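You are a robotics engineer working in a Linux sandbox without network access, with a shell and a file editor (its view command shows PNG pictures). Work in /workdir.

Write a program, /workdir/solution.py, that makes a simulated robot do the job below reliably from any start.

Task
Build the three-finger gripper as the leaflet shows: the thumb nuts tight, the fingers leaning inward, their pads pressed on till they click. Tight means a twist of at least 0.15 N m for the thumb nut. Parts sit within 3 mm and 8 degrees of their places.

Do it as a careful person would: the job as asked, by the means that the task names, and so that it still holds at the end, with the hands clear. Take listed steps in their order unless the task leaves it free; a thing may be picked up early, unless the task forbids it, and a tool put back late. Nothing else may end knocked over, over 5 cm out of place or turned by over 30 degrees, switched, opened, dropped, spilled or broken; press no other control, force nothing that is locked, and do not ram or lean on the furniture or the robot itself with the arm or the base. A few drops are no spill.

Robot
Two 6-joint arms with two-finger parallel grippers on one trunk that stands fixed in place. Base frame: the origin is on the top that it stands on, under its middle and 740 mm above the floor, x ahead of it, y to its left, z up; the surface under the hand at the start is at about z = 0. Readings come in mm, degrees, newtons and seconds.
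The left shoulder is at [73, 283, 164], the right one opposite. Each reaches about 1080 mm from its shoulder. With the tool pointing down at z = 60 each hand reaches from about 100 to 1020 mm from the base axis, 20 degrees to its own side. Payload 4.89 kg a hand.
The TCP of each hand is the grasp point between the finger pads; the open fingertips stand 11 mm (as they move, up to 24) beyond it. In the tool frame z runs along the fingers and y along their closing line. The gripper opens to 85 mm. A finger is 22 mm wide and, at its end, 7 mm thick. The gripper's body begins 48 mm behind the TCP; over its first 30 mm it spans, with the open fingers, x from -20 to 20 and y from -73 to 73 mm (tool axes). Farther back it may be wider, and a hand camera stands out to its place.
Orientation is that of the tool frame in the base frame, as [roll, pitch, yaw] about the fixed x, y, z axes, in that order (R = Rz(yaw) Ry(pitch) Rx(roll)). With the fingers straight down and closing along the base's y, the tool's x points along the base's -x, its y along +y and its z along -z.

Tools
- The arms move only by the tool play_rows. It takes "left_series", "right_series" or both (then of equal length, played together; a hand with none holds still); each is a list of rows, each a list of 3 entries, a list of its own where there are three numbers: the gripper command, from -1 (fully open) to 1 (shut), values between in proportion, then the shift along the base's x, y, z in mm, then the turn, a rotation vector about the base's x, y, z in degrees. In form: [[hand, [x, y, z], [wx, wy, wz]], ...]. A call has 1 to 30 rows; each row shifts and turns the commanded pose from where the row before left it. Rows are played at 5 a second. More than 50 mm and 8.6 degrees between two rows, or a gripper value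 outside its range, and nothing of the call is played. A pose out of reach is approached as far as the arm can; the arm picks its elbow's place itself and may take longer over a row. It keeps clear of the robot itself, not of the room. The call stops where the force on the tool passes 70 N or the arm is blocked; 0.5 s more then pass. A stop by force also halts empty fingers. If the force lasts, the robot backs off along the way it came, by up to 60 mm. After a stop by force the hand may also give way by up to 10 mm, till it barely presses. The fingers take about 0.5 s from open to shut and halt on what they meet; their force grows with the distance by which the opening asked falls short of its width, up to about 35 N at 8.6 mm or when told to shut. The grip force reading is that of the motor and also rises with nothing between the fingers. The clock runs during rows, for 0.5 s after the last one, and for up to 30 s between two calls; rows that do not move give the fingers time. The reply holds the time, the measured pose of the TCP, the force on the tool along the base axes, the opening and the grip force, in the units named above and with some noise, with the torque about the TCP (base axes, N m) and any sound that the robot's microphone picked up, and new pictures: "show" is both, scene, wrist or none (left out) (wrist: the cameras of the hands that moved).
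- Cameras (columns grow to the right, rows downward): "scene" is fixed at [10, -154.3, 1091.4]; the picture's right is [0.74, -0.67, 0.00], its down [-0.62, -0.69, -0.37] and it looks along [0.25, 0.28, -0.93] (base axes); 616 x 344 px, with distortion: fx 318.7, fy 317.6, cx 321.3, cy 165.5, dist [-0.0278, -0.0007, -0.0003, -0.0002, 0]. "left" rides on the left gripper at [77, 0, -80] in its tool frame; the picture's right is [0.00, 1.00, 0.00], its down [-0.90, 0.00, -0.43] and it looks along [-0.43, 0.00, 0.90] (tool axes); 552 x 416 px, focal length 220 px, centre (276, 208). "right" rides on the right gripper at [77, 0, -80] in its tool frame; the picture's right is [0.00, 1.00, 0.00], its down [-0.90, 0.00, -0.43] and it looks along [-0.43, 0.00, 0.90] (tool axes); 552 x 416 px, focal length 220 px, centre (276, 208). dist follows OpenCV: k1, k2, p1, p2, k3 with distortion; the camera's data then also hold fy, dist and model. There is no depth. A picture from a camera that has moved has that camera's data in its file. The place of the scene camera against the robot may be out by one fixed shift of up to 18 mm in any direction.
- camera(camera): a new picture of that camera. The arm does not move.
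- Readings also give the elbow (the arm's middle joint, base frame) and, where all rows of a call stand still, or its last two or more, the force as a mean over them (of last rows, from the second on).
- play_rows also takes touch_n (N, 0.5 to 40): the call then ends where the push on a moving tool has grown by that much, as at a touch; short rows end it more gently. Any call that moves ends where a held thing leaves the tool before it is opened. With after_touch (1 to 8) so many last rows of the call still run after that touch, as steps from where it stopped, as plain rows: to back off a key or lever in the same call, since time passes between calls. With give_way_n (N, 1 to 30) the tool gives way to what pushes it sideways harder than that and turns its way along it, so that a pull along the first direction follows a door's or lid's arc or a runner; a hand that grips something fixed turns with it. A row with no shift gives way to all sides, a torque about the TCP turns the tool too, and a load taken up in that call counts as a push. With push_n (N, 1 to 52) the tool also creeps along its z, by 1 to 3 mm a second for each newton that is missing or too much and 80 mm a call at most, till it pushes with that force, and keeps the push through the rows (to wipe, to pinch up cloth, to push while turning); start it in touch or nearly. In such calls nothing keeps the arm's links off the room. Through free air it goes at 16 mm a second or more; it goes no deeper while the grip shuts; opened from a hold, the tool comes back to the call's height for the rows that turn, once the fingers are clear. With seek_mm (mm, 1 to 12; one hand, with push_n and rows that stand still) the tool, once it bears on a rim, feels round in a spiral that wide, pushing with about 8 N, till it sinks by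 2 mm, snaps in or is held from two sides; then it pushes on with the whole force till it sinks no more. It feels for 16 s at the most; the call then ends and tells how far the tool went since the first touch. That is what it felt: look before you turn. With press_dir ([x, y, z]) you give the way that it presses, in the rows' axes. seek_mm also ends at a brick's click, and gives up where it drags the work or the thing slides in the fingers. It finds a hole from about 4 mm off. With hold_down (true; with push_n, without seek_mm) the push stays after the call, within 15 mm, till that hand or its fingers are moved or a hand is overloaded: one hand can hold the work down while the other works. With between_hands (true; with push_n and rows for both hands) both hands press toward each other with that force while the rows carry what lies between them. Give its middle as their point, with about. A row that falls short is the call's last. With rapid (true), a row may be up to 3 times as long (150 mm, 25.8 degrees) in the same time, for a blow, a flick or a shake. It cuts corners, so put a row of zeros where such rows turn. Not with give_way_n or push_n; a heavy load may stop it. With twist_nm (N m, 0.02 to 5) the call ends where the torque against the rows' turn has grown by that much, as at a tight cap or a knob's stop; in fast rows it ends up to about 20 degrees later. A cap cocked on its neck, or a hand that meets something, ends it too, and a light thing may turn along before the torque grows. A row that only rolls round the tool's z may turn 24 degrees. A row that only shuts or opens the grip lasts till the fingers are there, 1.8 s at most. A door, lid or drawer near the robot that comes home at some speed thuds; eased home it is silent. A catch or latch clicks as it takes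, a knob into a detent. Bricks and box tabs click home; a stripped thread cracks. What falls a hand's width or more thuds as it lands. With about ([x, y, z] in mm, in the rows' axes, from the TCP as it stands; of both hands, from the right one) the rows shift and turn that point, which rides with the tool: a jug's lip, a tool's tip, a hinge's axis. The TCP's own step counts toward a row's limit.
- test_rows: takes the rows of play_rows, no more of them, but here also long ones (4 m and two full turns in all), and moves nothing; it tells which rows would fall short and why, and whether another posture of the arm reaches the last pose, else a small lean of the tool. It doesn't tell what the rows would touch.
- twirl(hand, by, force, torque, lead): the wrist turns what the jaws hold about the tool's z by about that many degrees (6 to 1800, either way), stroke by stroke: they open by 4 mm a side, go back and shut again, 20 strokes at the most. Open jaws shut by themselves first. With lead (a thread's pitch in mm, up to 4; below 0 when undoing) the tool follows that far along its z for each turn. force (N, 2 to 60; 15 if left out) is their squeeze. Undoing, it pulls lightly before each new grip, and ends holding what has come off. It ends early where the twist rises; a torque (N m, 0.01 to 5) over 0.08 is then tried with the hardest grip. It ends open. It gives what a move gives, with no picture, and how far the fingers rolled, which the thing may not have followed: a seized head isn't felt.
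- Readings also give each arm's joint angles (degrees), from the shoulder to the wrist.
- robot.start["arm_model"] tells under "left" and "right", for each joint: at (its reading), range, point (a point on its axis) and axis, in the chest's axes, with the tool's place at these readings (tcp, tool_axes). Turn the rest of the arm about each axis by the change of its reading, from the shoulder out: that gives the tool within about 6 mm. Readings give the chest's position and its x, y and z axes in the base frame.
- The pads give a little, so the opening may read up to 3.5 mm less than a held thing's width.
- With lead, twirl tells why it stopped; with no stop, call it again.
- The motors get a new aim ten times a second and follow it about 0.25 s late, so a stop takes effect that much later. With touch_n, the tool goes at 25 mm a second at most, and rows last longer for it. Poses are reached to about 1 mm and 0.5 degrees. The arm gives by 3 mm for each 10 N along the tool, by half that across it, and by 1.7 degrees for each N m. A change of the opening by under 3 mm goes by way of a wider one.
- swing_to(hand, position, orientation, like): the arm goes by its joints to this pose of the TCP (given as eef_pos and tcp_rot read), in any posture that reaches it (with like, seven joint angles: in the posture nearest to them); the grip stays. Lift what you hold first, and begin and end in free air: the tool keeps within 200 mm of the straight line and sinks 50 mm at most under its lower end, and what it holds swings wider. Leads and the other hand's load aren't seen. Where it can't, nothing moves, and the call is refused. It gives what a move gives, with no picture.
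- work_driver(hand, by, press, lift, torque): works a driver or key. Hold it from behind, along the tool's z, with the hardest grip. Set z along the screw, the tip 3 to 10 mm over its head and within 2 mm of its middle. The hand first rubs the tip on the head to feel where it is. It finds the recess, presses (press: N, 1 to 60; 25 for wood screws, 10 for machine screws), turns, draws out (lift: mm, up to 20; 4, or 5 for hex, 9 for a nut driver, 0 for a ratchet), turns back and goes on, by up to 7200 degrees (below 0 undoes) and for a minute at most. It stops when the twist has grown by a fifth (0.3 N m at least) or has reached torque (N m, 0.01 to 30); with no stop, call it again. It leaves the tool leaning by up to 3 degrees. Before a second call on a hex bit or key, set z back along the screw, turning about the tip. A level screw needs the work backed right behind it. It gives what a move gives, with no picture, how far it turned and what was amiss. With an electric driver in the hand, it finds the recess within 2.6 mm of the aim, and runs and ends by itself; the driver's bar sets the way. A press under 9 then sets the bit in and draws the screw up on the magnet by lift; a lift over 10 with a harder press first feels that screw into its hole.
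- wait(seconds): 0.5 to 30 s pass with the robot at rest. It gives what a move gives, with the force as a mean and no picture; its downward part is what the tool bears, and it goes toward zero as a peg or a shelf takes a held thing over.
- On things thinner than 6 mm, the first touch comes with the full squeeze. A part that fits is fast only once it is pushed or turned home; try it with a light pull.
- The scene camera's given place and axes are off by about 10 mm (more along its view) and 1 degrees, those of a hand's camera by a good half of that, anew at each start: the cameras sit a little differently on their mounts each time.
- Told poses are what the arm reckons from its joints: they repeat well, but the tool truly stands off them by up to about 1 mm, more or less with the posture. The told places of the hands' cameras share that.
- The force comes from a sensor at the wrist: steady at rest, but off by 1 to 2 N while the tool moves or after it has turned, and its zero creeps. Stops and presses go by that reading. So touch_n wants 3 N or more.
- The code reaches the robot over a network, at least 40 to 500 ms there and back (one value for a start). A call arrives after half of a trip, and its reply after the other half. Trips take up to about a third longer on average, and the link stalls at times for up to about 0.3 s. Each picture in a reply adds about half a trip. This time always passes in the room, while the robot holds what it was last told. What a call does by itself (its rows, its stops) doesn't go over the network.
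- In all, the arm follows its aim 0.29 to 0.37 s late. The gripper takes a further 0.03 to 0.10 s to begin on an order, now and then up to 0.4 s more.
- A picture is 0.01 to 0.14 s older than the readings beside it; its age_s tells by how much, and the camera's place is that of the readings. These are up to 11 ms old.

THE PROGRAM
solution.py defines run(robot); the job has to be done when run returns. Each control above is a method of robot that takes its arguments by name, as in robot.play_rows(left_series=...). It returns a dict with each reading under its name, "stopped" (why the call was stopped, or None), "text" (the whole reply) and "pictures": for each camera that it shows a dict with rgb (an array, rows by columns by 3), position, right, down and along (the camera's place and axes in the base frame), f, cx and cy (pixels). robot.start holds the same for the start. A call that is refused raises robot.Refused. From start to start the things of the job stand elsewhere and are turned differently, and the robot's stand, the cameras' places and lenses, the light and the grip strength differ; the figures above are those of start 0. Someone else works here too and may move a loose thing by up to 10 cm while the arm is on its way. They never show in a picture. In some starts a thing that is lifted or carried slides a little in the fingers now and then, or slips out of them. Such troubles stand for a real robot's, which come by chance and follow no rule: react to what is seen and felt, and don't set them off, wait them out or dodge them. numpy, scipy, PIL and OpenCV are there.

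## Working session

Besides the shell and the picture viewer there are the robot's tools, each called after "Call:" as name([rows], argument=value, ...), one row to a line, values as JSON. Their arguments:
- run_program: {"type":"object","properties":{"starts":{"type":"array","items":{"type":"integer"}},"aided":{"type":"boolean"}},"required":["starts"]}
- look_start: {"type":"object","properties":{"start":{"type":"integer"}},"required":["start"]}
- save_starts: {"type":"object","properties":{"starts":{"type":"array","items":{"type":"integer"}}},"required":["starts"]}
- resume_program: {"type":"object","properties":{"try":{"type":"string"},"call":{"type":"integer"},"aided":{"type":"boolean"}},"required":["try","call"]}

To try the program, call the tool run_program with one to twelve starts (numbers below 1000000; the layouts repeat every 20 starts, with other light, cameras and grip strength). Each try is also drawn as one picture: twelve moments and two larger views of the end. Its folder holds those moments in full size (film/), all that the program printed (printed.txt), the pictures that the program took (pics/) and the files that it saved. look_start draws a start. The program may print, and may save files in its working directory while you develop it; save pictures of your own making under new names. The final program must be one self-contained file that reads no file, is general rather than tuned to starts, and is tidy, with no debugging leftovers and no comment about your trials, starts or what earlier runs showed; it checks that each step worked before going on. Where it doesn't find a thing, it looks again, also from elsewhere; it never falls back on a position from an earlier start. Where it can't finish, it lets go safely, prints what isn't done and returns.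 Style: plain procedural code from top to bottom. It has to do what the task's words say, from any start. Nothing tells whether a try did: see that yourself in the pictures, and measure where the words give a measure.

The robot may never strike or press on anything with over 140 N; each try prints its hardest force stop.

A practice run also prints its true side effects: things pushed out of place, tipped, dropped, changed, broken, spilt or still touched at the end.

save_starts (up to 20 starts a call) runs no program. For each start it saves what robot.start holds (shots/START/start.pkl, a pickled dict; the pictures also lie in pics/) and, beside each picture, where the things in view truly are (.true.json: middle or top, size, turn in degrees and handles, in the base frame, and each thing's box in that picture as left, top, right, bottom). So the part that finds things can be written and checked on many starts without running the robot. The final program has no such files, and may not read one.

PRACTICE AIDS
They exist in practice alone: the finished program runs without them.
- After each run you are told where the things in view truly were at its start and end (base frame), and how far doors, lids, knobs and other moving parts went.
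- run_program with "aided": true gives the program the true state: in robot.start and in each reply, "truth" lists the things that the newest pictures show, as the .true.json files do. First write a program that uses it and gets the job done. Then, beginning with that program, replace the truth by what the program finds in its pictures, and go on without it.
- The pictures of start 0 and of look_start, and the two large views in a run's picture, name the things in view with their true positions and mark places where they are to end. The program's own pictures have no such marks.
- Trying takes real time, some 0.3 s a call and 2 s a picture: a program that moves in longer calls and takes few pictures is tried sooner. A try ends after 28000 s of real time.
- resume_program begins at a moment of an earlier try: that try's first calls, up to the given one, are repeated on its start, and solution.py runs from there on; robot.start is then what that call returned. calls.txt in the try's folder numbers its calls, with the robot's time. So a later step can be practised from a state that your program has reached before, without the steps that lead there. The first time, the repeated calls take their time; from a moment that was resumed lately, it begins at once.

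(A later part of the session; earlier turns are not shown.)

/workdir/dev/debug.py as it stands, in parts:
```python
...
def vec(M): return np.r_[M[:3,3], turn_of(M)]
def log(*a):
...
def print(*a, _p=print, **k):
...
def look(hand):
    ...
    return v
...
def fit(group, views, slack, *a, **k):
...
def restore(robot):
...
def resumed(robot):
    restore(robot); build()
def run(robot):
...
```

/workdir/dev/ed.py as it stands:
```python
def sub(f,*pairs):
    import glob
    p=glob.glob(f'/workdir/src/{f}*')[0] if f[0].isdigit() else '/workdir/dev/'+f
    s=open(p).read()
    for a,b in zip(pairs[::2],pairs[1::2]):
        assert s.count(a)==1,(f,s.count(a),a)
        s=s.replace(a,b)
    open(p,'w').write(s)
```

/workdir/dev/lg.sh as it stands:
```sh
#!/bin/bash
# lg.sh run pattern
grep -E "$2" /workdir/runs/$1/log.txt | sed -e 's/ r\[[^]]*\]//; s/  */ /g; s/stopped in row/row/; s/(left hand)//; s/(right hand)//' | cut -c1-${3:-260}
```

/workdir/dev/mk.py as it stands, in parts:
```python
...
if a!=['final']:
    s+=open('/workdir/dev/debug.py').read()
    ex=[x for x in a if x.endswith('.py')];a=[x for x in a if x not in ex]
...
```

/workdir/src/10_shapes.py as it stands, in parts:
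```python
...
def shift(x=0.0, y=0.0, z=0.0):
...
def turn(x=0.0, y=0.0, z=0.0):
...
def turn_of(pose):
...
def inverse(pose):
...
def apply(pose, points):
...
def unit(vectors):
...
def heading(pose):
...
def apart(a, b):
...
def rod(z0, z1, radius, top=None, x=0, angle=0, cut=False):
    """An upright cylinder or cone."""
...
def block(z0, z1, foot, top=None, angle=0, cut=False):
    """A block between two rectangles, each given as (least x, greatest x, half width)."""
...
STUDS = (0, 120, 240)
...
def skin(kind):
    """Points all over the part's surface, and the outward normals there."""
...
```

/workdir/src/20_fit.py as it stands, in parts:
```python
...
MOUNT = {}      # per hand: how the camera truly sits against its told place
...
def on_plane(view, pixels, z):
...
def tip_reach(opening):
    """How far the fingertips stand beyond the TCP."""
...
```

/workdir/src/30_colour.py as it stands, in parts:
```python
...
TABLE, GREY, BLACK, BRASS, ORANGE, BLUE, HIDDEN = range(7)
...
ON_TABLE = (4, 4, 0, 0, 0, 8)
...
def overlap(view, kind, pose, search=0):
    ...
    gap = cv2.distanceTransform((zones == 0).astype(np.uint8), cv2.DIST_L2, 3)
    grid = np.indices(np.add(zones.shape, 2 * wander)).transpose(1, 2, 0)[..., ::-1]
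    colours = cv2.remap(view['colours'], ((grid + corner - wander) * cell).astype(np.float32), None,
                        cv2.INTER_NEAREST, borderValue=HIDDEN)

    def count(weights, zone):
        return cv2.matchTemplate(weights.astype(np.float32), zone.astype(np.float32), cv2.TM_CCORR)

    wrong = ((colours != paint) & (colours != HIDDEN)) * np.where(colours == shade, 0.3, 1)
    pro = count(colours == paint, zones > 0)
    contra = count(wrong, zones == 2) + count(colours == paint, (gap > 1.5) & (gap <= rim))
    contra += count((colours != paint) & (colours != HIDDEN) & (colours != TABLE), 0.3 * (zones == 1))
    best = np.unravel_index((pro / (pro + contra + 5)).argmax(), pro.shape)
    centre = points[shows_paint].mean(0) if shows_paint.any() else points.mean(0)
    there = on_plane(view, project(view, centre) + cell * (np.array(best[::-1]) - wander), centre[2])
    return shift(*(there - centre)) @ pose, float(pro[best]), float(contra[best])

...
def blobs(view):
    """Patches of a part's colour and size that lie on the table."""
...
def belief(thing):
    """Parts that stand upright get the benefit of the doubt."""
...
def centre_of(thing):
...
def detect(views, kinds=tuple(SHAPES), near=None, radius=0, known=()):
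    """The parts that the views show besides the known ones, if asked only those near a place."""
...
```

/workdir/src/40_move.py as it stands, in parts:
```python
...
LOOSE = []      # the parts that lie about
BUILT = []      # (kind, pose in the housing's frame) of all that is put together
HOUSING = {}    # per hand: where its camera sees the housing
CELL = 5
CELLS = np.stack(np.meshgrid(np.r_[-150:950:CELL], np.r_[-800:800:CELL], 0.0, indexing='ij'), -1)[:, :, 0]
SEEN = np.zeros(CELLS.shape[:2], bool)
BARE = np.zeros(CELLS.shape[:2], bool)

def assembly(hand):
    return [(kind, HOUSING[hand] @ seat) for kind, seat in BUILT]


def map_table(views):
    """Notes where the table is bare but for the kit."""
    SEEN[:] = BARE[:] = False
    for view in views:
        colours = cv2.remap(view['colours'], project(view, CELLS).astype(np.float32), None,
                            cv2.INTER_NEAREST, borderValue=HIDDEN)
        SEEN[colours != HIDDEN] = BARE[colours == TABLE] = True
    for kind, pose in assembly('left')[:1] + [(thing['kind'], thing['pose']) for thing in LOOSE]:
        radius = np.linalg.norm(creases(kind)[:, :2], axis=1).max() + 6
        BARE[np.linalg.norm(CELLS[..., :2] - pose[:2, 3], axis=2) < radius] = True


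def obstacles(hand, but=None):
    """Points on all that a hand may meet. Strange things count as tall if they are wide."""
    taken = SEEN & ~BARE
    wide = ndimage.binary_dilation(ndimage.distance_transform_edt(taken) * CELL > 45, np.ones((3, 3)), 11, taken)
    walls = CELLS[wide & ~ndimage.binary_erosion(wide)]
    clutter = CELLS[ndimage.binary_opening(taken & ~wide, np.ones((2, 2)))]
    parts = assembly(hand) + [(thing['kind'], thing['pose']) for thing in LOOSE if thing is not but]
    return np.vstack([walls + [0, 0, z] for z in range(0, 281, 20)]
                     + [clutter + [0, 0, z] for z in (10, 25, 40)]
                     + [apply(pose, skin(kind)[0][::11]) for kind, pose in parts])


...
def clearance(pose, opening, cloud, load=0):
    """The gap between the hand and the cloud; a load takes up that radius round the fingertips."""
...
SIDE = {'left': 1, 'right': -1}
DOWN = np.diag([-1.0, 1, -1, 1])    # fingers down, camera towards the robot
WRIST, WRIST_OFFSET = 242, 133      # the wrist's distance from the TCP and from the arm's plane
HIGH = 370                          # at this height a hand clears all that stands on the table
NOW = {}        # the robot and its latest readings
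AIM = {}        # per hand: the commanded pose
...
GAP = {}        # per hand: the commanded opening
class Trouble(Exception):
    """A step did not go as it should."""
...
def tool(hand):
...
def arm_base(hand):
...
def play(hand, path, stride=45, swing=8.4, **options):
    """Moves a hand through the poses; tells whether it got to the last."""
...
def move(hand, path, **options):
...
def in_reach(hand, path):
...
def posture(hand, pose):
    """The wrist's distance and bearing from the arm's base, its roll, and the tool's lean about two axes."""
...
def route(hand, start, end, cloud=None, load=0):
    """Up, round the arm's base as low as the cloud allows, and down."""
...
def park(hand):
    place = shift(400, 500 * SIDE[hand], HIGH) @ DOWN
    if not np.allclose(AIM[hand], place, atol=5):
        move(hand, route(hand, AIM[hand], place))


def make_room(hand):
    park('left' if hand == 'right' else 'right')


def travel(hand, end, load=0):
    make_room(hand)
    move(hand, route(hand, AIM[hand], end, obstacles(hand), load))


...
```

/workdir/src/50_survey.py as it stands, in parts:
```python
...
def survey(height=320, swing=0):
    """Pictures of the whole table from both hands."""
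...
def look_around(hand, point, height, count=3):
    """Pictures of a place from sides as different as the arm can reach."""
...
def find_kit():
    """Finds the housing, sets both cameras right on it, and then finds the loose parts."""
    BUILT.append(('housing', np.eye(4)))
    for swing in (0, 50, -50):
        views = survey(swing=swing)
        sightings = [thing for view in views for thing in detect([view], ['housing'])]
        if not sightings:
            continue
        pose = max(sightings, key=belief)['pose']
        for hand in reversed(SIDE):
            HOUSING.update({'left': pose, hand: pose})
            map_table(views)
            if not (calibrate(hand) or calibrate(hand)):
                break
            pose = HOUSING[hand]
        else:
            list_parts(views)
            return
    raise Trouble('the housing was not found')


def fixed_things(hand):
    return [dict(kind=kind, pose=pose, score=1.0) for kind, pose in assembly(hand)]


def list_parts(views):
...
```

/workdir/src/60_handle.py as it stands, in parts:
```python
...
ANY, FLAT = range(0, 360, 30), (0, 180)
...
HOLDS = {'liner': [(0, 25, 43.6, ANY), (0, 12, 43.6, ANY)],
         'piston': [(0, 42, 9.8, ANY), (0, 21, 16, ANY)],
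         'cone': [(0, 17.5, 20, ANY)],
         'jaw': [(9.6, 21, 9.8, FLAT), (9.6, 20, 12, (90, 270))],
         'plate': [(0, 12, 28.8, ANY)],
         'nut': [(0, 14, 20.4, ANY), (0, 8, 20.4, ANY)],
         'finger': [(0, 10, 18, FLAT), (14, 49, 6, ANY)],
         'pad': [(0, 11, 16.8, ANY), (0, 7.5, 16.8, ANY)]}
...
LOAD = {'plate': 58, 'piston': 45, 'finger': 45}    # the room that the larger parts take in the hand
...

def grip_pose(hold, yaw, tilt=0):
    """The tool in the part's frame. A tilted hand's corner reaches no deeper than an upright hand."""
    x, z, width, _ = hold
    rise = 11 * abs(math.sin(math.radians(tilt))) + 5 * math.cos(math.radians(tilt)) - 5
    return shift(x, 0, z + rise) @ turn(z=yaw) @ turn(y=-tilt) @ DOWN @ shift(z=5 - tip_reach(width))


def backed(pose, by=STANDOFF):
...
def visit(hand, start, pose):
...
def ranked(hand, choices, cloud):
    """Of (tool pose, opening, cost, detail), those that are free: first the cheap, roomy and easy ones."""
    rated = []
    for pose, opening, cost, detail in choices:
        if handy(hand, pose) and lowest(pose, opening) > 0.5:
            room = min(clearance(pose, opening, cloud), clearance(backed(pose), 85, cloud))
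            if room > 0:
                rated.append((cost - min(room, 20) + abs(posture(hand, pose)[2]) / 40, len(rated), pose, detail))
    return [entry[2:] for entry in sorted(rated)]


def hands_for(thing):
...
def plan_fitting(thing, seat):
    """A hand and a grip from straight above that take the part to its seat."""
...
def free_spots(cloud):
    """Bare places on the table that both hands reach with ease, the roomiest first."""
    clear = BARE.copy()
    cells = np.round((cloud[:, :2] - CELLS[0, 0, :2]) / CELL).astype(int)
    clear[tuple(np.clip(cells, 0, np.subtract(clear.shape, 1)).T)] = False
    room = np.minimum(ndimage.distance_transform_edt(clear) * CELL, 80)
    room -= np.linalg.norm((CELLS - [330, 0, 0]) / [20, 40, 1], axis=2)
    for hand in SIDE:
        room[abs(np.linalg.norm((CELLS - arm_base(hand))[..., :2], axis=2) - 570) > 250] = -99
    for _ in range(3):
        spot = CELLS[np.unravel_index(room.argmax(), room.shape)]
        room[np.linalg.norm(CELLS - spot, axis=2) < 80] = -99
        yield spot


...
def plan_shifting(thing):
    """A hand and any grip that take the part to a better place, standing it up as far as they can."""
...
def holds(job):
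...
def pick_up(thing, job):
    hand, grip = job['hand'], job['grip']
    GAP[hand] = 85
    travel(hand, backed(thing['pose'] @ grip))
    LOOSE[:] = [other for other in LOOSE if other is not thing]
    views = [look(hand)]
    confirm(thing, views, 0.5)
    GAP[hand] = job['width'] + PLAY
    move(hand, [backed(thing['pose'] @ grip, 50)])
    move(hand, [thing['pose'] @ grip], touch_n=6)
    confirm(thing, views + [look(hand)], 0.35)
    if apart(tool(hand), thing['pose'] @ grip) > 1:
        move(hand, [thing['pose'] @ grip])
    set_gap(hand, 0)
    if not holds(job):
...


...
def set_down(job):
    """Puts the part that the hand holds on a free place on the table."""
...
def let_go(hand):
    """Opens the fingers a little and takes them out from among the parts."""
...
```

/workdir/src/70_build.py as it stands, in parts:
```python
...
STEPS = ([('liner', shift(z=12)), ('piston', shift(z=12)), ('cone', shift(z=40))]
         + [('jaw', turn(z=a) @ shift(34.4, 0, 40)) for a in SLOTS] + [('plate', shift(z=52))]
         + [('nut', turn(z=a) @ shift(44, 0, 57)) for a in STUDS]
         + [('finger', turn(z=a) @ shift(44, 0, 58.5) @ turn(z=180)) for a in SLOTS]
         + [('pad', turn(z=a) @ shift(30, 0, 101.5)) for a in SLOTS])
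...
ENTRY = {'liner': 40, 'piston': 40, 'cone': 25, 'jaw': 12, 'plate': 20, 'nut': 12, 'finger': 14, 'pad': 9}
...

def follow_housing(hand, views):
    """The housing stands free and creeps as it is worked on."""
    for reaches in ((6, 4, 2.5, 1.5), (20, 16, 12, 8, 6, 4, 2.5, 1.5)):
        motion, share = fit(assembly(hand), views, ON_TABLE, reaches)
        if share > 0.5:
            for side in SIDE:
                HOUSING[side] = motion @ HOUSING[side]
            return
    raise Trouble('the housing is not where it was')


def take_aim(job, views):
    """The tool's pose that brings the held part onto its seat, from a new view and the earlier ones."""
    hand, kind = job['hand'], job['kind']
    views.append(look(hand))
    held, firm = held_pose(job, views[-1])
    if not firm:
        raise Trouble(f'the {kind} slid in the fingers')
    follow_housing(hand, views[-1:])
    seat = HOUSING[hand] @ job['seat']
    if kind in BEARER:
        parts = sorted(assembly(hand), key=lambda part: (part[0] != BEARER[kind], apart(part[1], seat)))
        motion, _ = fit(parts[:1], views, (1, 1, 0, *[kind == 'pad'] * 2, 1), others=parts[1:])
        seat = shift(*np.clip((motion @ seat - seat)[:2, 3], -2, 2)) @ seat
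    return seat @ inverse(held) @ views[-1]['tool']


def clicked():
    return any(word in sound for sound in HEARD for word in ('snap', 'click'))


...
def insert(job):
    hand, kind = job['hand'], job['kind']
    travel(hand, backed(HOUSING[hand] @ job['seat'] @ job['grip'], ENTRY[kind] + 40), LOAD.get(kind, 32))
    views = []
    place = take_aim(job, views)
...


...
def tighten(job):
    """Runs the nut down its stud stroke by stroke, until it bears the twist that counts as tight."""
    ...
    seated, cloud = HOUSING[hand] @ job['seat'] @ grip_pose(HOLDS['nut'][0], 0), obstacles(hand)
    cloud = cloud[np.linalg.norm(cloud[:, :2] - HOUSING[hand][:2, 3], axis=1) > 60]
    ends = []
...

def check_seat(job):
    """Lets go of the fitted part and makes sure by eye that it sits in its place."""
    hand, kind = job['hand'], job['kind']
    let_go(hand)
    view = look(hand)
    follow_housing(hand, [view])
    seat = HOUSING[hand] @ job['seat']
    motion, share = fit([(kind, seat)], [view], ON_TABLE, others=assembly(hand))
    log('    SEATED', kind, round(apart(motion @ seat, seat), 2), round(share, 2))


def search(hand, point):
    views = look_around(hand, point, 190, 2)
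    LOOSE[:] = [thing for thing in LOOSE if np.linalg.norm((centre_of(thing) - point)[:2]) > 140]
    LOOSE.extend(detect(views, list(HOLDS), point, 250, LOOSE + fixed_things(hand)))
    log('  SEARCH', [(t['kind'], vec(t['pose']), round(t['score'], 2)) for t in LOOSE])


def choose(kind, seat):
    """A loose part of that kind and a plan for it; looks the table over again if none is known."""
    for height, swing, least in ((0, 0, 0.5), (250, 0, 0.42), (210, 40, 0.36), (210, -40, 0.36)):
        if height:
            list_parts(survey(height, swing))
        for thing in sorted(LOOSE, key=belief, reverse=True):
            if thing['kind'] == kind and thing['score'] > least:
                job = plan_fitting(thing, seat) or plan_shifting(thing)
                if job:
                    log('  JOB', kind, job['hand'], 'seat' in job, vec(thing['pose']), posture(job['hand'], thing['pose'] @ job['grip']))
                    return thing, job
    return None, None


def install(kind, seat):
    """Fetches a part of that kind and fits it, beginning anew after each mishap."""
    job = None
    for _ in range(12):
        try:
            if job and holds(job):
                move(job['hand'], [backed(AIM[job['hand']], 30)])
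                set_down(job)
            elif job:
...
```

View /workdir/tmp/a.png

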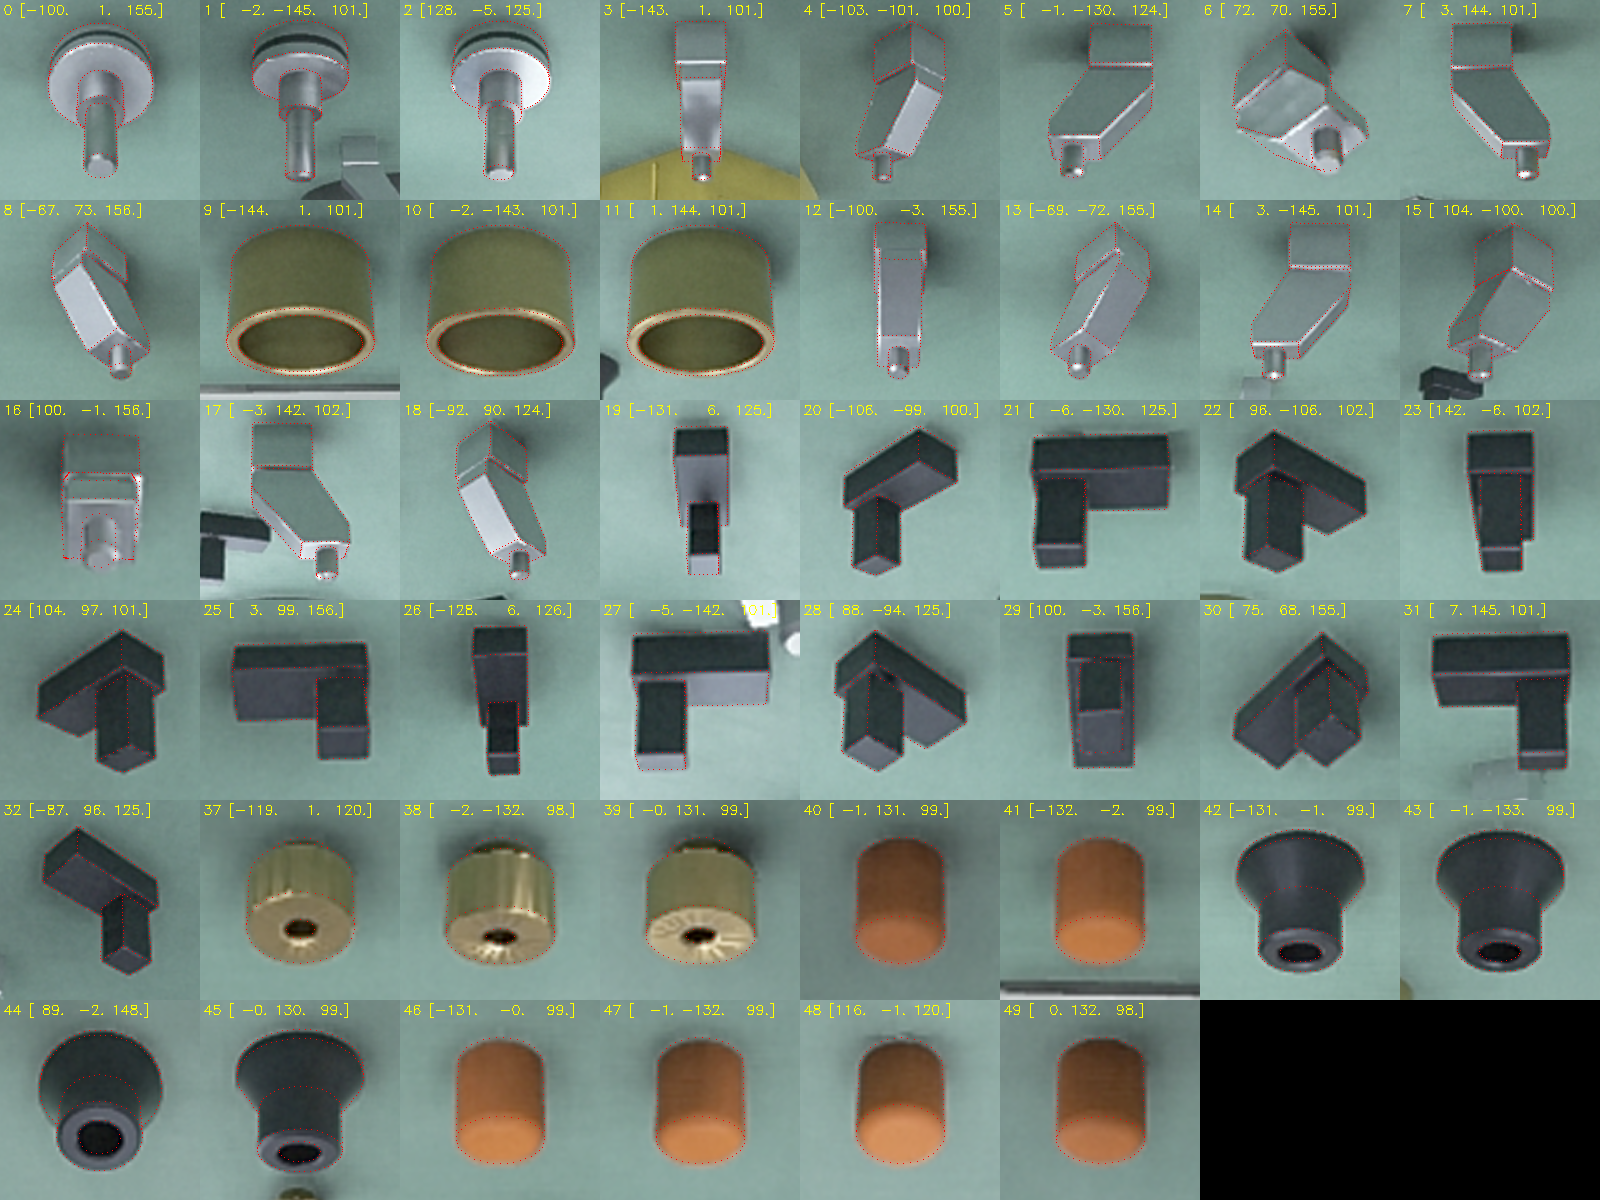

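```bash
cd /workdir/dev; python3 - <<'E'
from ed import sub
sub('10',"""    'liner': [rod(0, 28, 21.8), rod(0, 28, 19.1, cut=True)],
    'piston': [rod(0, 14, 18.4), rod(14, 28, 8), rod(28, 52.3, 4.9)],
    'cone': [rod(0, 3, 16), rod(3, 9, 16, 10), rod(9, 23.6, 10), rod(0, 23.6, 5.6, cut=True)],
    'jaw': [block(0, 12, (-17, 17, 8)), block(12, 32, (3.6, 15.6, 4.9))],
""","""    'liner': [rod(0, 27.7, 21.8), rod(0, 27.7, 18.6, cut=True)],
    'piston': [rod(0, 13.7, 18.2), rod(13.7, 28, 7.8), rod(28, 52, 4.9)],
    'cone': [rod(0, 2.7, 15.8), rod(2.7, 11.6, 15.8, 10), rod(11.6, 23.3, 10), rod(0, 23.3, 5.1, cut=True)],
    'jaw': [block(0, 11.7, (-16.6, 16.6, 7.8)), block(11.7, 31.6, (3.9, 15.3, 4.7))],
""",
"""    'nut': [rod(0, 5, 6.5), rod(5, 18, 10.2), rod(0, 18, 3.3, cut=True)],
    'finger': [block(0, 17, (-10, 10, 9)), block(17, 38, (-10, 10, 7), (7, 21, 7)),
               block(38, 43, (7, 21, 7)), rod(43, 52, 3, x=14)],
    'pad': [rod(0, 17.5, 8.4), rod(17.5, 19, 8.4, 7), rod(0, 10, 3.5, cut=True)],
""","""    'nut': [rod(0, 5.2, 6.6), rod(5.2, 17.8, 10.2), rod(0, 17.8, 2.8, cut=True)],
    'finger': [block(0, 17, (-10, 10, 9)), block(17, 23, (-10, 10, 7), (-10, 13.4, 7)),
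               block(23, 36.6, (-10, 13.4, 7), (1.4, 21, 7)), block(36.6, 42.7, (1.4, 21, 7), (6.5, 21, 7)),
               rod(42.7, 51.3, 3.2, x=14)],
    'pad': [rod(0, 17.8, 8.3), rod(0, 10, 3.5, cut=True)],
""")
E
./lg.sh 017_start16 '.' 190 | sed -n '/12finger/,/13finger/p' | grep -E 'JOB|confirm|touch_n|PRINT| 2 p' | cut -c1-170 | head -22; python3 vw.py 400 4 017_start16:84:tip :85:tip :88:tip :89:tip; cat t3b.py
```

```text
 JOB finger left False [ 96.59 290.18 0. -0. -0. -177.54] [262.46 -83.81 145.82 16.85 24.82]
 confirm finger 1 [-2.61 -0.45 0. 0. 0. -5.33] 0.58
 #521 t=1115.9 play left 2 p[83.3, 257.0, 114.7] F[0.4, -2.4, -1.7] T[0.18, 0.04, 0.05] w22.1 f0.0
 #522 t=1119.0 play left 3 {'touch_n': 6} p[84.1, 281.9, 71.4] F[0.7, -0.3, 0.9] T[-0.01, 0.09, 0.05] w22.1 f0.0
 confirm finger 2 [ 0.38 -0.59 0. 0. 0. 2.23] 0.37
 #524 t=1121.9 play left 2 p[84.2, 282.0, 71.1] F[0.4, -1.3, 0.6] T[0.11, 0.06, 0.03] w0.0 f28.6
PRINT Trying again: the fingers did not close on the finger.
 #525 t=1123.7 play left 2 p[84.1, 282.0, 71.1] F[0.4, -1.1, 0.7] T[0.07, 0.04, 0.03] w8.1 f0.1
 JOB finger left True [319.83 260.97 0. 0. 0. -31.91] [304.67 -31.44 -26.35 0. 0. ]
 confirm finger 1 [ 1.63 0.06 0. 0. 0. -1.64] 0.73
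 #531 t=1134.4 play left 2 p[321.0, 260.1, 80.3] F[-0.9, 0.8, 2.2] T[0.06, -0.15, -0.01] w33.6 f0.1
 #532 t=1137.5 play left 3 {'touch_n': 6} p[321.1, 260.1, 29.7] F[0.2, 0.5, -0.5] T[-0.09, 0.02, 0.0] w33.6 f0.1
 confirm finger 2 [-1.96 0.01 0. 0. 0. 1.31] 0.7
 #534 t=1140.2 play left 2 p[319.0, 260.8, 29.7] F[0.1, 0.7, -0.8] T[-0.08, -0.01, -0.01] w33.6 f0.0
 #535 t=1141.8 play left 2 p[319.1, 260.8, 29.8] F[0.5, 0.6, -0.7] T[-0.08, 0.04, -0.02] w17.9 f35.6
 #539 t=1151.6 play left 2 p[155.3, 25.0, 114.6] F[1.0, -0.4, -1.5] T[-0.03, 0.13, -0.03] w17.9 f35.5
 #541 t=1155.3 play left 2 p[155.5, 24.7, 105.0] F[0.8, -1.0, -1.8] T[0.04, 0.12, -0.02] w17.9 f35.7
 #543 t=1159.9 play left 10 {'touch_n': 4} p[155.0, 24.7, 88.2] F[-0.2, 0.9, 0.8] T[-0.12, -0.02, 0.01] w17.9 f36.2 row 10 : TOUCH
 #544 t=1161.4 play left 2 p[155.0, 24.6, 88.2] F[-0.3, 0.4, 0.1] T[-0.06, -0.04, 0.01] w25.5 f0.0
from t3 import *
cv2.setNumThreads(1)
for s in map(int,sys.argv[1:]):
    MOUNT.update(MM[s]);V,T=load(f'009_start{s}');t=time.time();SC.clear()
    th=detect([v for v in V if v['tag']=='survey'])
    print(s,len(T),round(time.time()-t,1),*compare(th,T),{k:np.round(v,2).tolist() for k,v in SC.items()},sep='\n   ')
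```

View /workdir/tmp/a.png

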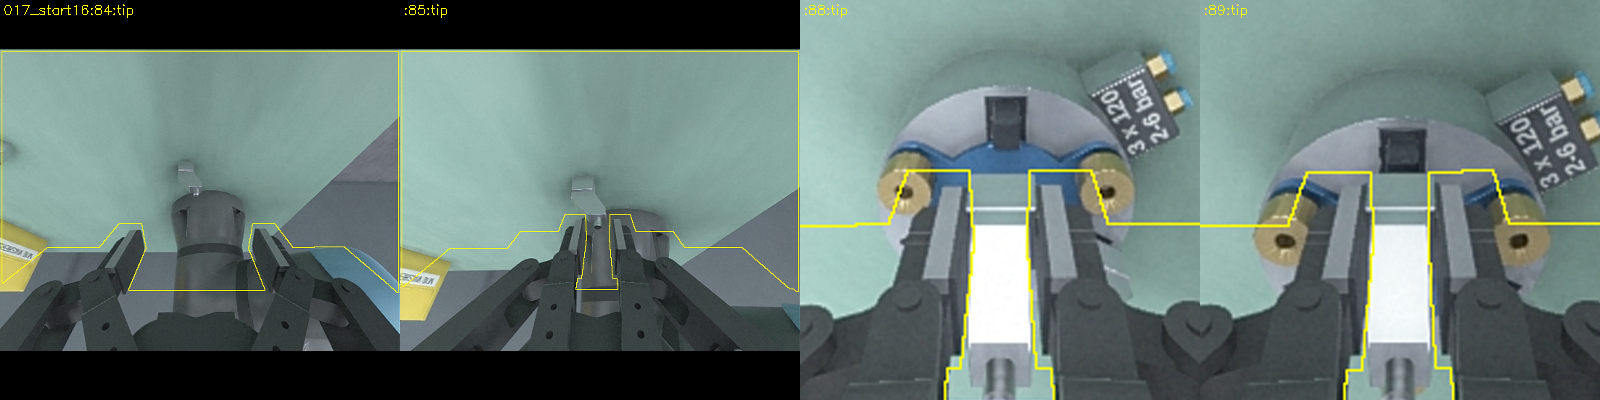

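```bash
cd /workdir/dev; ./lg.sh 017_start16 '.' 190 | sed -n '/13finger/,/14pad/p' | grep -E 'JOB|confirm|touch_n|PRINT|test' | cut -c1-170 | head -12; grep -A9 '13finger' ../runs/017_start16/log.txt | grep touch_n | cut -c1-120;  ./lg.sh 017_start16 '.' 190 | sed -n '/14pad/,$p' | grep -E 'take_aim|touch_n|PRINT|INSERT' | cut -c1-170 | head -24
```

```text
 #578 test right right hand would fall short: row 5, 6, 7, 8 (row 5: the arm would meet the other arm; short by 112.0 mm and 46.0 degrees; no clear posture reaches the la
 JOB finger left False [101.76 297.99 -0. 0. 0. 148.13] [296.17 -47.83 -10.73 8.38 44.21]
 confirm finger 1 [-3.33 0.17 0. 0. 0. -2.74] 0.76
 #585 t=1250.5 play left 3 {'touch_n': 6} p[116.3, 288.7, 30.1] F[-0.2, -0.1, 0.4] T[-0.01, -0.06, -0.02] w34.4 f0.0
 confirm finger 2 [-1.74 -0.46 0. 0. 0. 0.81] 0.82
 #594 t=1267.2 play left 16 {'touch_n': 3} p[339.1, -11.0, 29.9] F[0.2, 0.4, 0.8] T[-0.06, 0.03, 0.05] w17.9 f36.2 row 13 : TOUCH
 JOB finger left True [331.96 1.61 0. 0. 0. 120. ] [498.98 -56.96 -18.5 0. 0. ]
 confirm finger 1 [-0.21 0.26 0. 0. 0. 0.99] 0.7
 #602 t=1279.8 play left 3 {'touch_n': 6} p[331.8, 1.9, 29.5] F[-1.0, -0.8, 0.0] T[0.1, -0.14, 0.0] w33.9 f0.2
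 confirm finger 2 [ 0.55 -0.14 0. 0. 0. -1.08] 0.59
 #612 t=1298.1 play left 10 {'touch_n': 4} p[231.3, 30.5, 100.0] F[-1.1, 0.8, 1.0] T[-0.07, -0.01, 0.0] w17.9 f35.5 row 4 : TOUCH
 #656 t=1335.4 play right 3 {'touch_n': 6} p[180.5, -229.9, 28.6] F[-0.1, 0.4, -0.3] T[-0.07, -0.01, 0.02] w33.3 f0.1
 #664 t=1350.0 play right 16 {'touch_n': 3} p[334.5, 8.1, 28.1] F[0.0, 0.5, 0.5] T[-0.05, -0.02, 0.02] w16.8 f35.7 row 12 : TOUCH
 #673 t=1371.4 play left 3 {'touch_n': 6} p[329.2, 5.2, 30.8] F[-0.4, -0.2, 0.3] T[0.04, -0.07, 0.0] w33.3 f0.1
 fit take_aim finger 1 [112] [-0.15 0.41 0. -0.08 0.42 -0.39] 0.69
 fit take_aim finger 1 [112, 113] [ 0.26 0.62 0. -0.09 -0.33 -1.29] 0.63
 #683 t=1390.7 play left 8 {'touch_n': 4} p[190.0, 79.7, 132.3] F[0.4, -1.1, 0.7] T[0.07, -0.09, 0.02] w16.8 f36.0 heard: snap row 8 : TOUCH
 INSERT pad [-0.09 0.08 0.1 -0. -0. 0.03]
 #693 t=1412.8 play right 3 {'touch_n': 6} p[485.6, -179.8, 29.7] F[0.0, 0.5, -0.4] T[-0.05, 0.0, 0.01] w33.3 f0.0
 fit take_aim finger 1 [117] [-0.2 0.44 0. 0.31 -0.52 -0.08] 0.7
 fit take_aim finger 1 [117, 118] [-0.07 0.52 0. -0.88 0.79 -0.24] 0.68
 #707 t=1441.0 play right 8 {'touch_n': 4} p[168.4, 34.3, 130.7] F[0.3, -0.9, 1.4] T[-0.03, 0.0, 0.01] w16.8 f35.1 heard: snap row 8 : TOUCH
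 INSERT pad [-0.23 -0.51 0.5 0.1 0.3 -0.23]
 #716 t=1457.6 play right 3 {'touch_n': 6} p[311.7, -85.1, 30.7] F[0.5, -0.4, 0.2] T[0.05, 0.09, 0.01] w33.3 f0.1
 fit take_aim finger 1 [122] [ 0.72 0.14 0. 0.71 -0.11 0.18] 0.69
 fit take_aim finger 1 [122, 123] [ 0.69 -0.02 0. 0.71 -0.01 0.27] 0.65
 #726 t=1477.8 play right 8 {'touch_n': 4} p[219.5, 36.1, 132.7] F[-0.6, -0.1, -0.4] T[0.05, 0.0, 0.01] w16.8 f36.3 heard: snap row 7 : TOUCH
 INSERT pad [-0.32 0.38 -0.4 -0. 0. -0.14]
```

```bash
cd /workdir/dev; python3 - <<'E'
from ed import sub
sub('30',"""    wrong = ((colours != paint)""","""    if paint == BLACK:      # blackened steel is glossy
        colours[colours == GREY] = BLACK
    wrong = ((colours != paint)""")
sub('40',"""def assembly(hand):""","""def distance(points, place):
    return np.linalg.norm((points - place)[..., :2], axis=-1)


def cells_of(points):
    cells = np.round((points[:, :2] - CELLS[0, 0, :2]) / CELL).astype(int)
    return tuple(np.clip(cells, 0, np.subtract(BARE.shape, 1)).T)


def assembly(hand):""",
"BARE[np.linalg.norm(CELLS[..., :2] - pose[:2, 3], axis=2) < radius] = True","BARE[distance(CELLS, pose[:3, 3]) < radius] = True",
"""    return np.vstack([walls + [0, 0, z] for z in range(0, 281, 20)]
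""","""    shoulder = arm_base(OTHER[hand]) + [52, 130 * SIDE[hand], 0]
    parked_arm = shoulder + [apply(turn(z=angle), [80, 0, 0]) for angle in range(0, 360, 10)]
    return np.vstack([walls + [0, 0, z] for z in range(0, 281, 20)]
                     + [parked_arm + [0, 0, z] for z in range(-70, 400, 25)]
""",
"""DOWN = np.diag""","""OTHER = {'left': 'right', 'right': 'left'}
DOWN = np.diag""",
"shift(400, 500 * SIDE[hand], HIGH)","shift(555, 480 * SIDE[hand], HIGH)",
"park('left' if hand == 'right' else 'right')","park(OTHER[hand])",
"""    move(hand, route(hand, AIM[hand], end, obstacles(hand), load))
""","""    low = route(hand, AIM[hand], end, obstacles(hand), load)
    move(hand, low if in_reach(hand, low) else route(hand, AIM[hand], end))
""")
sub('50',"""    BUILT.append(('housing', np.eye(4)))
""","""    LOOSE.clear()
""",
"""def fixed_things(hand):""",'''def follow_housing(hand, views):
    """The housing stands free and creeps as it is worked on. Tells whether it is still about there."""
    for reaches in ((6, 4, 2.5, 1.5), (20, 16, 12, 8, 6, 4, 2.5, 1.5)):
        motion, share = fit(assembly(hand), views, ON_TABLE, reaches)
        if share > 0.5:
            HOUSING.update({side: motion @ HOUSING[side] for side in SIDE})
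            return True
    return False


def find_housing_again(hand):
    """Looks from high up for a housing that has been moved, with all that is built on it."""
    old, rough = HOUSING[hand], []
    views = look_around(hand, old[:3, 3], 230, 2)
    for blob in [blob for view in views for blob in blobs(view)]:
        if blob['area'] > 1500 and blob['paint'] in (GREY, BLUE) and distance(blob['point'], old[:3, 3]) < 180:
            x, y, _ = on_plane(blob['view'], blob['pixel'], 52)
            for pose in [shift(x, y) @ turn(z=heading(old) + yaw) for yaw in range(-60, 60, 12)]:
                large = [(kind, pose @ seat) for kind, seat in BUILT if kind in ('housing', 'plate')]
                motion, share = fit(large, views, (15, 15, 0, 0, 0, 8), (12, 8, 6, 4, 2.5, 1.5))
                rough.append((share, motion @ pose))
    best = 0.5
    for _, pose in sorted(rough, key=lambda entry: -entry[0])[:3]:
        for turned in [pose @ turn(z=angle) for angle in STUDS]:
            motion, share = fit([(kind, turned @ seat) for kind, seat in BUILT], views, ON_TABLE)
            if share > best + 0.005:
                best, HOUSING['left'], HOUSING['right'] = share, motion @ turned, motion @ turned


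def fixed_things(hand):''')
sub('40',"BUILT = []      # (kind, pose in the housing's frame) of all that is put together\nHOUSING = {}    # per hand: where its camera sees the housing\n",
"HOUSING = {}    # per hand: where its camera sees the housing\nBUILT = [('housing', np.eye(4))]    # all that is put together, with its pose in the housing's frame\n")
sub('60',"'finger': [(0, 10, 18, FLAT), (14, 49, 6, ANY)]","'finger': [(0, 10, 18, FLAT), (10, 34, 14, FLAT), (14, 48.7, 6, ANY)]",
"""    rise = 11 * abs(math.sin(math.radians(tilt))) + 5 * math.cos(math.radians(tilt)) - 5
    return shift(x, 0, z + rise) @ turn(z=yaw) @ turn(y=-tilt) @ DOWN @ shift(z=5 - tip_reach(width))
""","""    rise = 5 * (abs(math.sin(math.radians(tilt))) + math.cos(math.radians(tilt)) - 1)
    corner = shift(-6 * np.sign(tilt), 0, 5 - tip_reach(width))
    return shift(x, 0, z + rise) @ turn(z=yaw) @ turn(y=-tilt) @ DOWN @ corner
""",
"A tilted hand's corner reaches no deeper than an upright hand.","A tilted hand grips with its pads' lower corners.",
"""

def grip_pose""","""TRIED = []      # the tool poses that have been tried for the step in hand


def grip_pose""",
"""            if room > 0:
""","""            cost += 30 * sum(apart(old, pose) < 20 and np.linalg.norm(turn_of(old.T @ pose)) < 25 for old in TRIED)
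            if room > 0:
""",
"""    cells = np.round((cloud[:, :2] - CELLS[0, 0, :2]) / CELL).astype(int)
    clear[tuple(np.clip(cells, 0, np.subtract(clear.shape, 1)).T)] = False
""","""    clear[cells_of(cloud)] = False
""",
"abs(np.linalg.norm((CELLS - arm_base(hand))[..., :2], axis=2) - 570)","abs(distance(CELLS, arm_base(hand)) - 570)",
"""    GAP[hand] = 85
    travel(hand, backed(thing['pose'] @ grip))
""","""    GAP[hand] = 85
    TRIED.append(thing['pose'] @ grip)
    travel(hand, backed(thing['pose'] @ grip))
""")
sub('60',"turn_of(old.T @ pose)","turn_of(inverse(old) @ pose)")
s=open('/workdir/src/60_handle.py').read().rstrip('\n')+'''


def cramp(point):
    """By how much a housing at this place would be too near the arms' bases and the post between them."""
    needs = [(arm_base(hand), 350) for hand in SIDE] + [(np.zeros(3), 190)]
    return sum(max(0, need - distance(point, place)) for place, need in needs)


def free_slides(here):
    """The shifts that the housing, with its air connection, can make without meeting anything."""
    body = CELLS[(distance(CELLS, here) < 58) | (distance(CELLS, here) < 100) & ~BARE]
    clear = ndimage.binary_closing(BARE) | (distance(CELLS, here) < 100)
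    for thing in LOOSE:
        clear[cells_of(apply(thing['pose'], skin(thing['kind'])[0]))] &= thing['score'] < 0.5
    roomy = ndimage.binary_erosion(clear, iterations=3)
    for angle in range(0, 360, 10):
        for length in range(10, 200, 10):
            slide = apply(turn(z=angle), [length, 0, 0])
            if not (roomy if length > 20 else clear)[cells_of(body + slide)].all():
                break
            yield slide


def draw_housing_out():
    """Slides a housing that stands cramped to where the hands have room, with a finger in its bore."""
    here = HOUSING['left'][:3, 3]
    slide = min(free_slides(here), key=lambda way: cramp(here + way) + 0.2 * np.linalg.norm(way), default=0)
    if cramp(here) - cramp(here + slide) < 25:
        return False
    for hand in hands_for(dict(pose=HOUSING['left'])):
        cloud, bore = obstacles(hand), (0, 37, 0, ANY)
        choices = [(HOUSING[hand] @ grip_pose(bore, yaw) @ turn(y=tilt) @ shift(-0.2 * tilt), 0, abs(tilt), None)
                   for yaw in ANY for tilt in (0, -15, 15)]
        for start, _ in ranked(hand, choices, cloud):
            make_room(hand)
            end = shift(*slide + 8 * unit(slide)) @ start
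            eased = shift(*slide) @ start
            way = visit(hand, AIM[hand], start) + [end, backed(end)]
            if clearance(shift(z=45) @ end, 0, cloud) > 0 and in_reach(hand, way):
                GAP[hand] = 0
                travel(hand, backed(start))
                if follow_housing(hand, [look(hand)]) and play(hand, [start], touch_n=6):
                    play(hand, [end, eased], stride=5, touch_n=35)
                move(hand, [backed(AIM[hand])], stride=20)
                return True
    return False
'''
open('/workdir/src/60_handle.py','w').write(s)
s=open('/workdir/src/70_build.py').read()
a=s.index('def follow_housing');b=s.index('def take_aim');s=s[:a]+s[b:]
a=s.index('def check_seat');s=s[:a]+'''def check_seat(job):
    """Lets go of the fitted part and makes sure by eye that it sits in its place."""
    hand, kind = job['hand'], job['kind']
    let_go(hand)
    for height in (0, 170, 200):
        views = look_around(hand, HOUSING[hand][:3, 3], height, 2) if height else [look(hand)]
        if not follow_housing(hand, views):
            find_housing_again(hand)
        seat = HOUSING[hand] @ job['seat']
        motion, share = fit([(kind, seat)], views, ON_TABLE, others=assembly(hand))
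        log('    SEATED', kind, round(apart(motion @ seat, seat), 2), round(share, 2))
        if share > 0.45 - height / 1500 and apart(motion @ seat, seat) < 5:
            return
    raise Trouble(f'the {kind} is not in its seat')


def search(hand, point):
    views = look_around(hand, point, 190, 2)
    LOOSE[:] = [thing for thing in LOOSE if distance(centre_of(thing), point) > 140]
    LOOSE.extend(detect(views, list(HOLDS), point, 250, LOOSE + fixed_things(hand)))
    log('  SEARCH', *[f"{t['kind']} {vec(t['pose']).round()} {t['score']:.2f};" for t in LOOSE if distance(centre_of(t), point) < 250])


def choose(kind, seat):
    """A loose part of that kind and a plan for it; looks the table over again if none is known."""
    for height, swing, least in ((0, 0, 0.5), (250, 0, 0.42), (210, 40, 0.36), (210, -40, 0.36)):
        if height:
            list_parts(survey(height, swing))
        things = [thing for thing in LOOSE if thing['kind'] == kind and thing['score'] > least]
        things.sort(key=lambda thing: sum(apart(old, thing['pose']) < 50 for old in TRIED) / 10 - belief(thing))
        for thing in things:
            job = plan_fitting(thing, seat) or plan_shifting(thing)
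            if job:
                log('  JOB', kind, job['hand'], 'seat' in job, vec(thing['pose']), posture(job['hand'], thing['pose'] @ job['grip']))
                return thing, job
    return None, None


def install(kind, seat):
    """Fetches a part of that kind and fits it, beginning anew after each mishap."""
    TRIED.clear()
    job = None
    for _ in range(12):
        try:
            if job and holds(job):
                move(job['hand'], [backed(AIM[job['hand']], 30 * ('seat' in job))])
                set_down(job)
            elif job:
                point = tool(job['hand'])[:3, 3] * [1, 1, 0]
                let_go(job['hand'])
                search(job['hand'], point)
            thing, job = choose(kind, seat)
            if not job:
                break
            pick_up(thing, job)
            if 'seat' not in job:
                continue
            insert(job)
            if kind == 'nut':
                tighten(job)
            check_seat(job)
            BUILT.append((kind, job['seat']))
            return
        except Trouble as trouble:
            print(f'Trying again: {trouble}.')
    raise Trouble(f'no {kind} could be fitted')


def build():
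    for kind, seat in STEPS[len(BUILT) - 1:]:
        install(kind, seat)


def clear_hands():
    """Lowers what a hand may still hold until it rests, lets go, and parks the hands."""
    for hand in sorted(SIDE, key=lambda hand: AIM[hand][2, 3]):
        if NOW[hand + '_grip_width'] > GAP[hand] + 3:
            play(hand, [shift(z=-AIM[hand][2, 3]) @ AIM[hand]], stride=5, touch_n=4)
        let_go(hand)
        play(hand, route(hand, AIM[hand], PARKED[hand]))


def run(robot):
    NOW.update(robot.start, robot=robot)
    try:
        for hand in SIDE:
            AIM[hand], GAP[hand], MOUNT[hand] = tool(hand), 85, np.eye(4)
            play(hand, [shift(z=HIGH - AIM[hand][2, 3]) @ AIM[hand]])
        find_kit()
        if draw_housing_out():
            find_kit()
        build()
    except Trouble as trouble:
        print(f'Not done: {trouble}. Still to be fitted:', ', '.join(kind for kind, _ in STEPS[len(BUILT) - 1:]))
    clear_hands()
'''
open('/workdir/src/70_build.py','w').write(s)
sub('70',"""    follow_housing(hand, views[-1:])
""","""    if not follow_housing(hand, views[-1:]):
        find_housing_again(hand)
        raise Trouble('the housing was not where it had been')
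""",
"""    travel(hand, backed(HOUSING[hand] @ job['seat'] @ job['grip'], ENTRY[kind] + 40), LOAD.get(kind, 32))
""","""    TRIED.append(HOUSING[hand] @ job['seat'] @ job['grip'])
    travel(hand, backed(TRIED[-1], ENTRY[kind] + 40), LOAD.get(kind, 32))
""",
"cloud[np.linalg.norm(cloud[:, :2] - HOUSING[hand][:2, 3], axis=1) > 60]","cloud[distance(cloud, HOUSING[hand][:3, 3]) > 60]")
sub('40',"""    place = shift(555, 480 * SIDE[hand], HIGH) @ DOWN
    if not np.allclose(AIM[hand], place, atol=5):
        move(hand, route(hand, AIM[hand], place))
""","""    if not np.allclose(AIM[hand], PARKED[hand], atol=5):
        move(hand, route(hand, AIM[hand], PARKED[hand]))
""","NOW = {} ","PARKED = {hand: shift(555, 480 * side, HIGH) @ DOWN for hand, side in SIDE.items()}     # upper arm upright\nNOW = {} ")
sub('debug.py',"restore(robot); build()","restore(robot); build(); clear_hands()")
E
(python3 t3b.py 0 3 5 7 > /tmp/o1 2>&1 & python3 t3b.py 9 11 12 18 > /tmp/o2 2>&1; wait); cat /tmp/o1 /tmp/o2 | cut -c1-330
```

```text
0
   16
   17.4
   EXTRA pad [ 272. -410.] 0 lean 0 0.81
   EXTRA jaw [ 562. -499.] -77 lean 0 0.53
   EXTRA finger [249.  48.] 14 lean 0 0.45
   {'housing': [0.76], 'liner': [0.61], 'piston': [0.78], 'cone': [0.63], 'plate': [0.81], 'jaw': [0.62, 0.59, 0.57], 'finger': [0.68, 0.7, 0.75], 'nut': [0.77, 0.75, 0.79], 'pad': [0.68, 0.72]}
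3
   16
   15.9
   EXTRA pad [ 543. -370.] 0 lean 0 0.72
   EXTRA jaw [ 688. -584.] 71 lean 0 0.45
   EXTRA jaw [ 661. -502.] -79 lean 0 0.45
   EXTRA piston [414. -32.] 0 lean 0 0.40
   {'housing': [0.83], 'liner': [0.74], 'piston': [0.82], 'cone': [0.68], 'plate': [0.77], 'jaw': [0.62, 0.62, 0.71], 'finger': [0.66, 0.78, 0.68], 'nut': [0.84, 0.89, 0.87], 'pad': [0.78, 0.73]}
5
   15
   22.1
   EXTRA housing [554. 190.] 88 lean 0 0.43
   EXTRA pad [444.  -3.] 0 lean 0 0.79
   EXTRA jaw [208. 356.] -45 lean 0 0.70
   EXTRA finger [243.   4.] -67 lean 0 0.48
   EXTRA jaw [ 616. -412.] -84 lean 0 0.40
   EXTRA jaw [549. 344.] 32 lean 0 0.40
   EXTRA jaw [ 628. -538.] -57 lean 0 0.36
   {'housing': [0.85], 'liner': [0.81], 'piston': [0.84], 'cone': [0.77], 'plate': [0.85], 'jaw': [0.67, 0.75], 'finger': [0.79, 0.85, 0.79], 'nut': [0.89, 0.87, 0.81], 'pad': [0.78, 0.84]}
7
   16
   12.9
   EXTRA pad [ 235. -376.] 0 lean 0 0.78
   EXTRA jaw [ 612. -500.] -80 lean 0 0.54
   EXTRA jaw [552. 119.] 10 lean 0 0.42
   EXTRA finger [283. -17.] 121 lean 0 0.42
   EXTRA jaw [291.   3.] -163 lean 0 0.39
   {'housing': [0.82], 'liner': [0.62], 'piston': [0.88], 'cone': [0.76], 'plate': [0.86], 'jaw': [0.66, 0.78, 0.72], 'finger': [0.73, 0.85, 0.81], 'nut': [0.9, 0.87, 0.86], 'pad': [0.8, 0.8]}
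9
   16
   12.8
   EXTRA pad [ 135. -164.] 0 lean 0 0.80
   EXTRA finger [301. -47.] -49 lean 0 0.49
   EXTRA jaw [ 625. -584.] -62 lean 0 0.48
   EXTRA jaw [ 614. -463.] -96 lean 0 0.44
   EXTRA jaw [ 623. -564.] -115 lean 0 0.37
   {'housing': [0.87], 'liner': [0.79], 'piston': [0.87], 'cone': [0.82], 'plate': [0.83], 'jaw': [0.77, 0.85, 0.81], 'finger': [0.79, 0.84, 0.72], 'nut': [0.84, 0.83, 0.75], 'pad': [0.78, 0.79]}
11
   17
   10.5
   EXTRA jaw [621. 351.] 28 lean 0 0.62
   EXTRA jaw [272.  74.] 3 lean 0 0.44
   EXTRA jaw [ 684. -543.] -46 lean 0 0.44
   EXTRA jaw [ 668. -414.] -81 lean 0 0.43
   EXTRA jaw [ 674. -532.] 124 lean 0 0.37
   {'housing': [0.78], 'liner': [0.72], 'piston': [0.8], 'plate': [0.81], 'jaw': [0.76, 0.78, 0.79], 'finger': [0.79, 0.64, 0.8], 'nut': [0.87, 0.9, 0.78], 'pad': [0.73, 0.75, 0.69], 'cone': [0.77]}
12
   16
   16.5
   EXTRA pad [ 308. -172.] 0 lean 0 0.70
   EXTRA jaw [ 662. -445.] -79 lean 0 0.43
   EXTRA jaw [ 683. -515.] -104 lean 0 0.41
   EXTRA jaw [ 669. -468.] 118 lean 0 0.41
   EXTRA jaw [ 680. -581.] -63 lean 0 0.39
   EXTRA jaw [270.   5.] -83 lean 0 0.39
   {'housing': [0.75], 'liner': [0.71], 'piston': [0.8], 'cone': [0.6], 'plate': [0.81], 'jaw': [0.69, 0.63, 0.58], 'finger': [0.73, 0.75, 0.59], 'nut': [0.75, 0.82, 0.76], 'pad': [0.61, 0.59]}
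18
   17
   12.5
   EXTRA jaw [ 621. -513.] -79 lean 0 0.45
   EXTRA jaw [ 143. -187.] 164 lean 0 0.44
   {'liner': [0.66], 'piston': [0.74], 'cone': [0.79], 'plate': [0.77], 'jaw': [0.67, 0.8, 0.56], 'finger': [0.82, 0.78, 0.82], 'nut': [0.76, 0.76, 0.78], 'pad': [0.7, 0.72, 0.68], 'housing': [0.77]}
```

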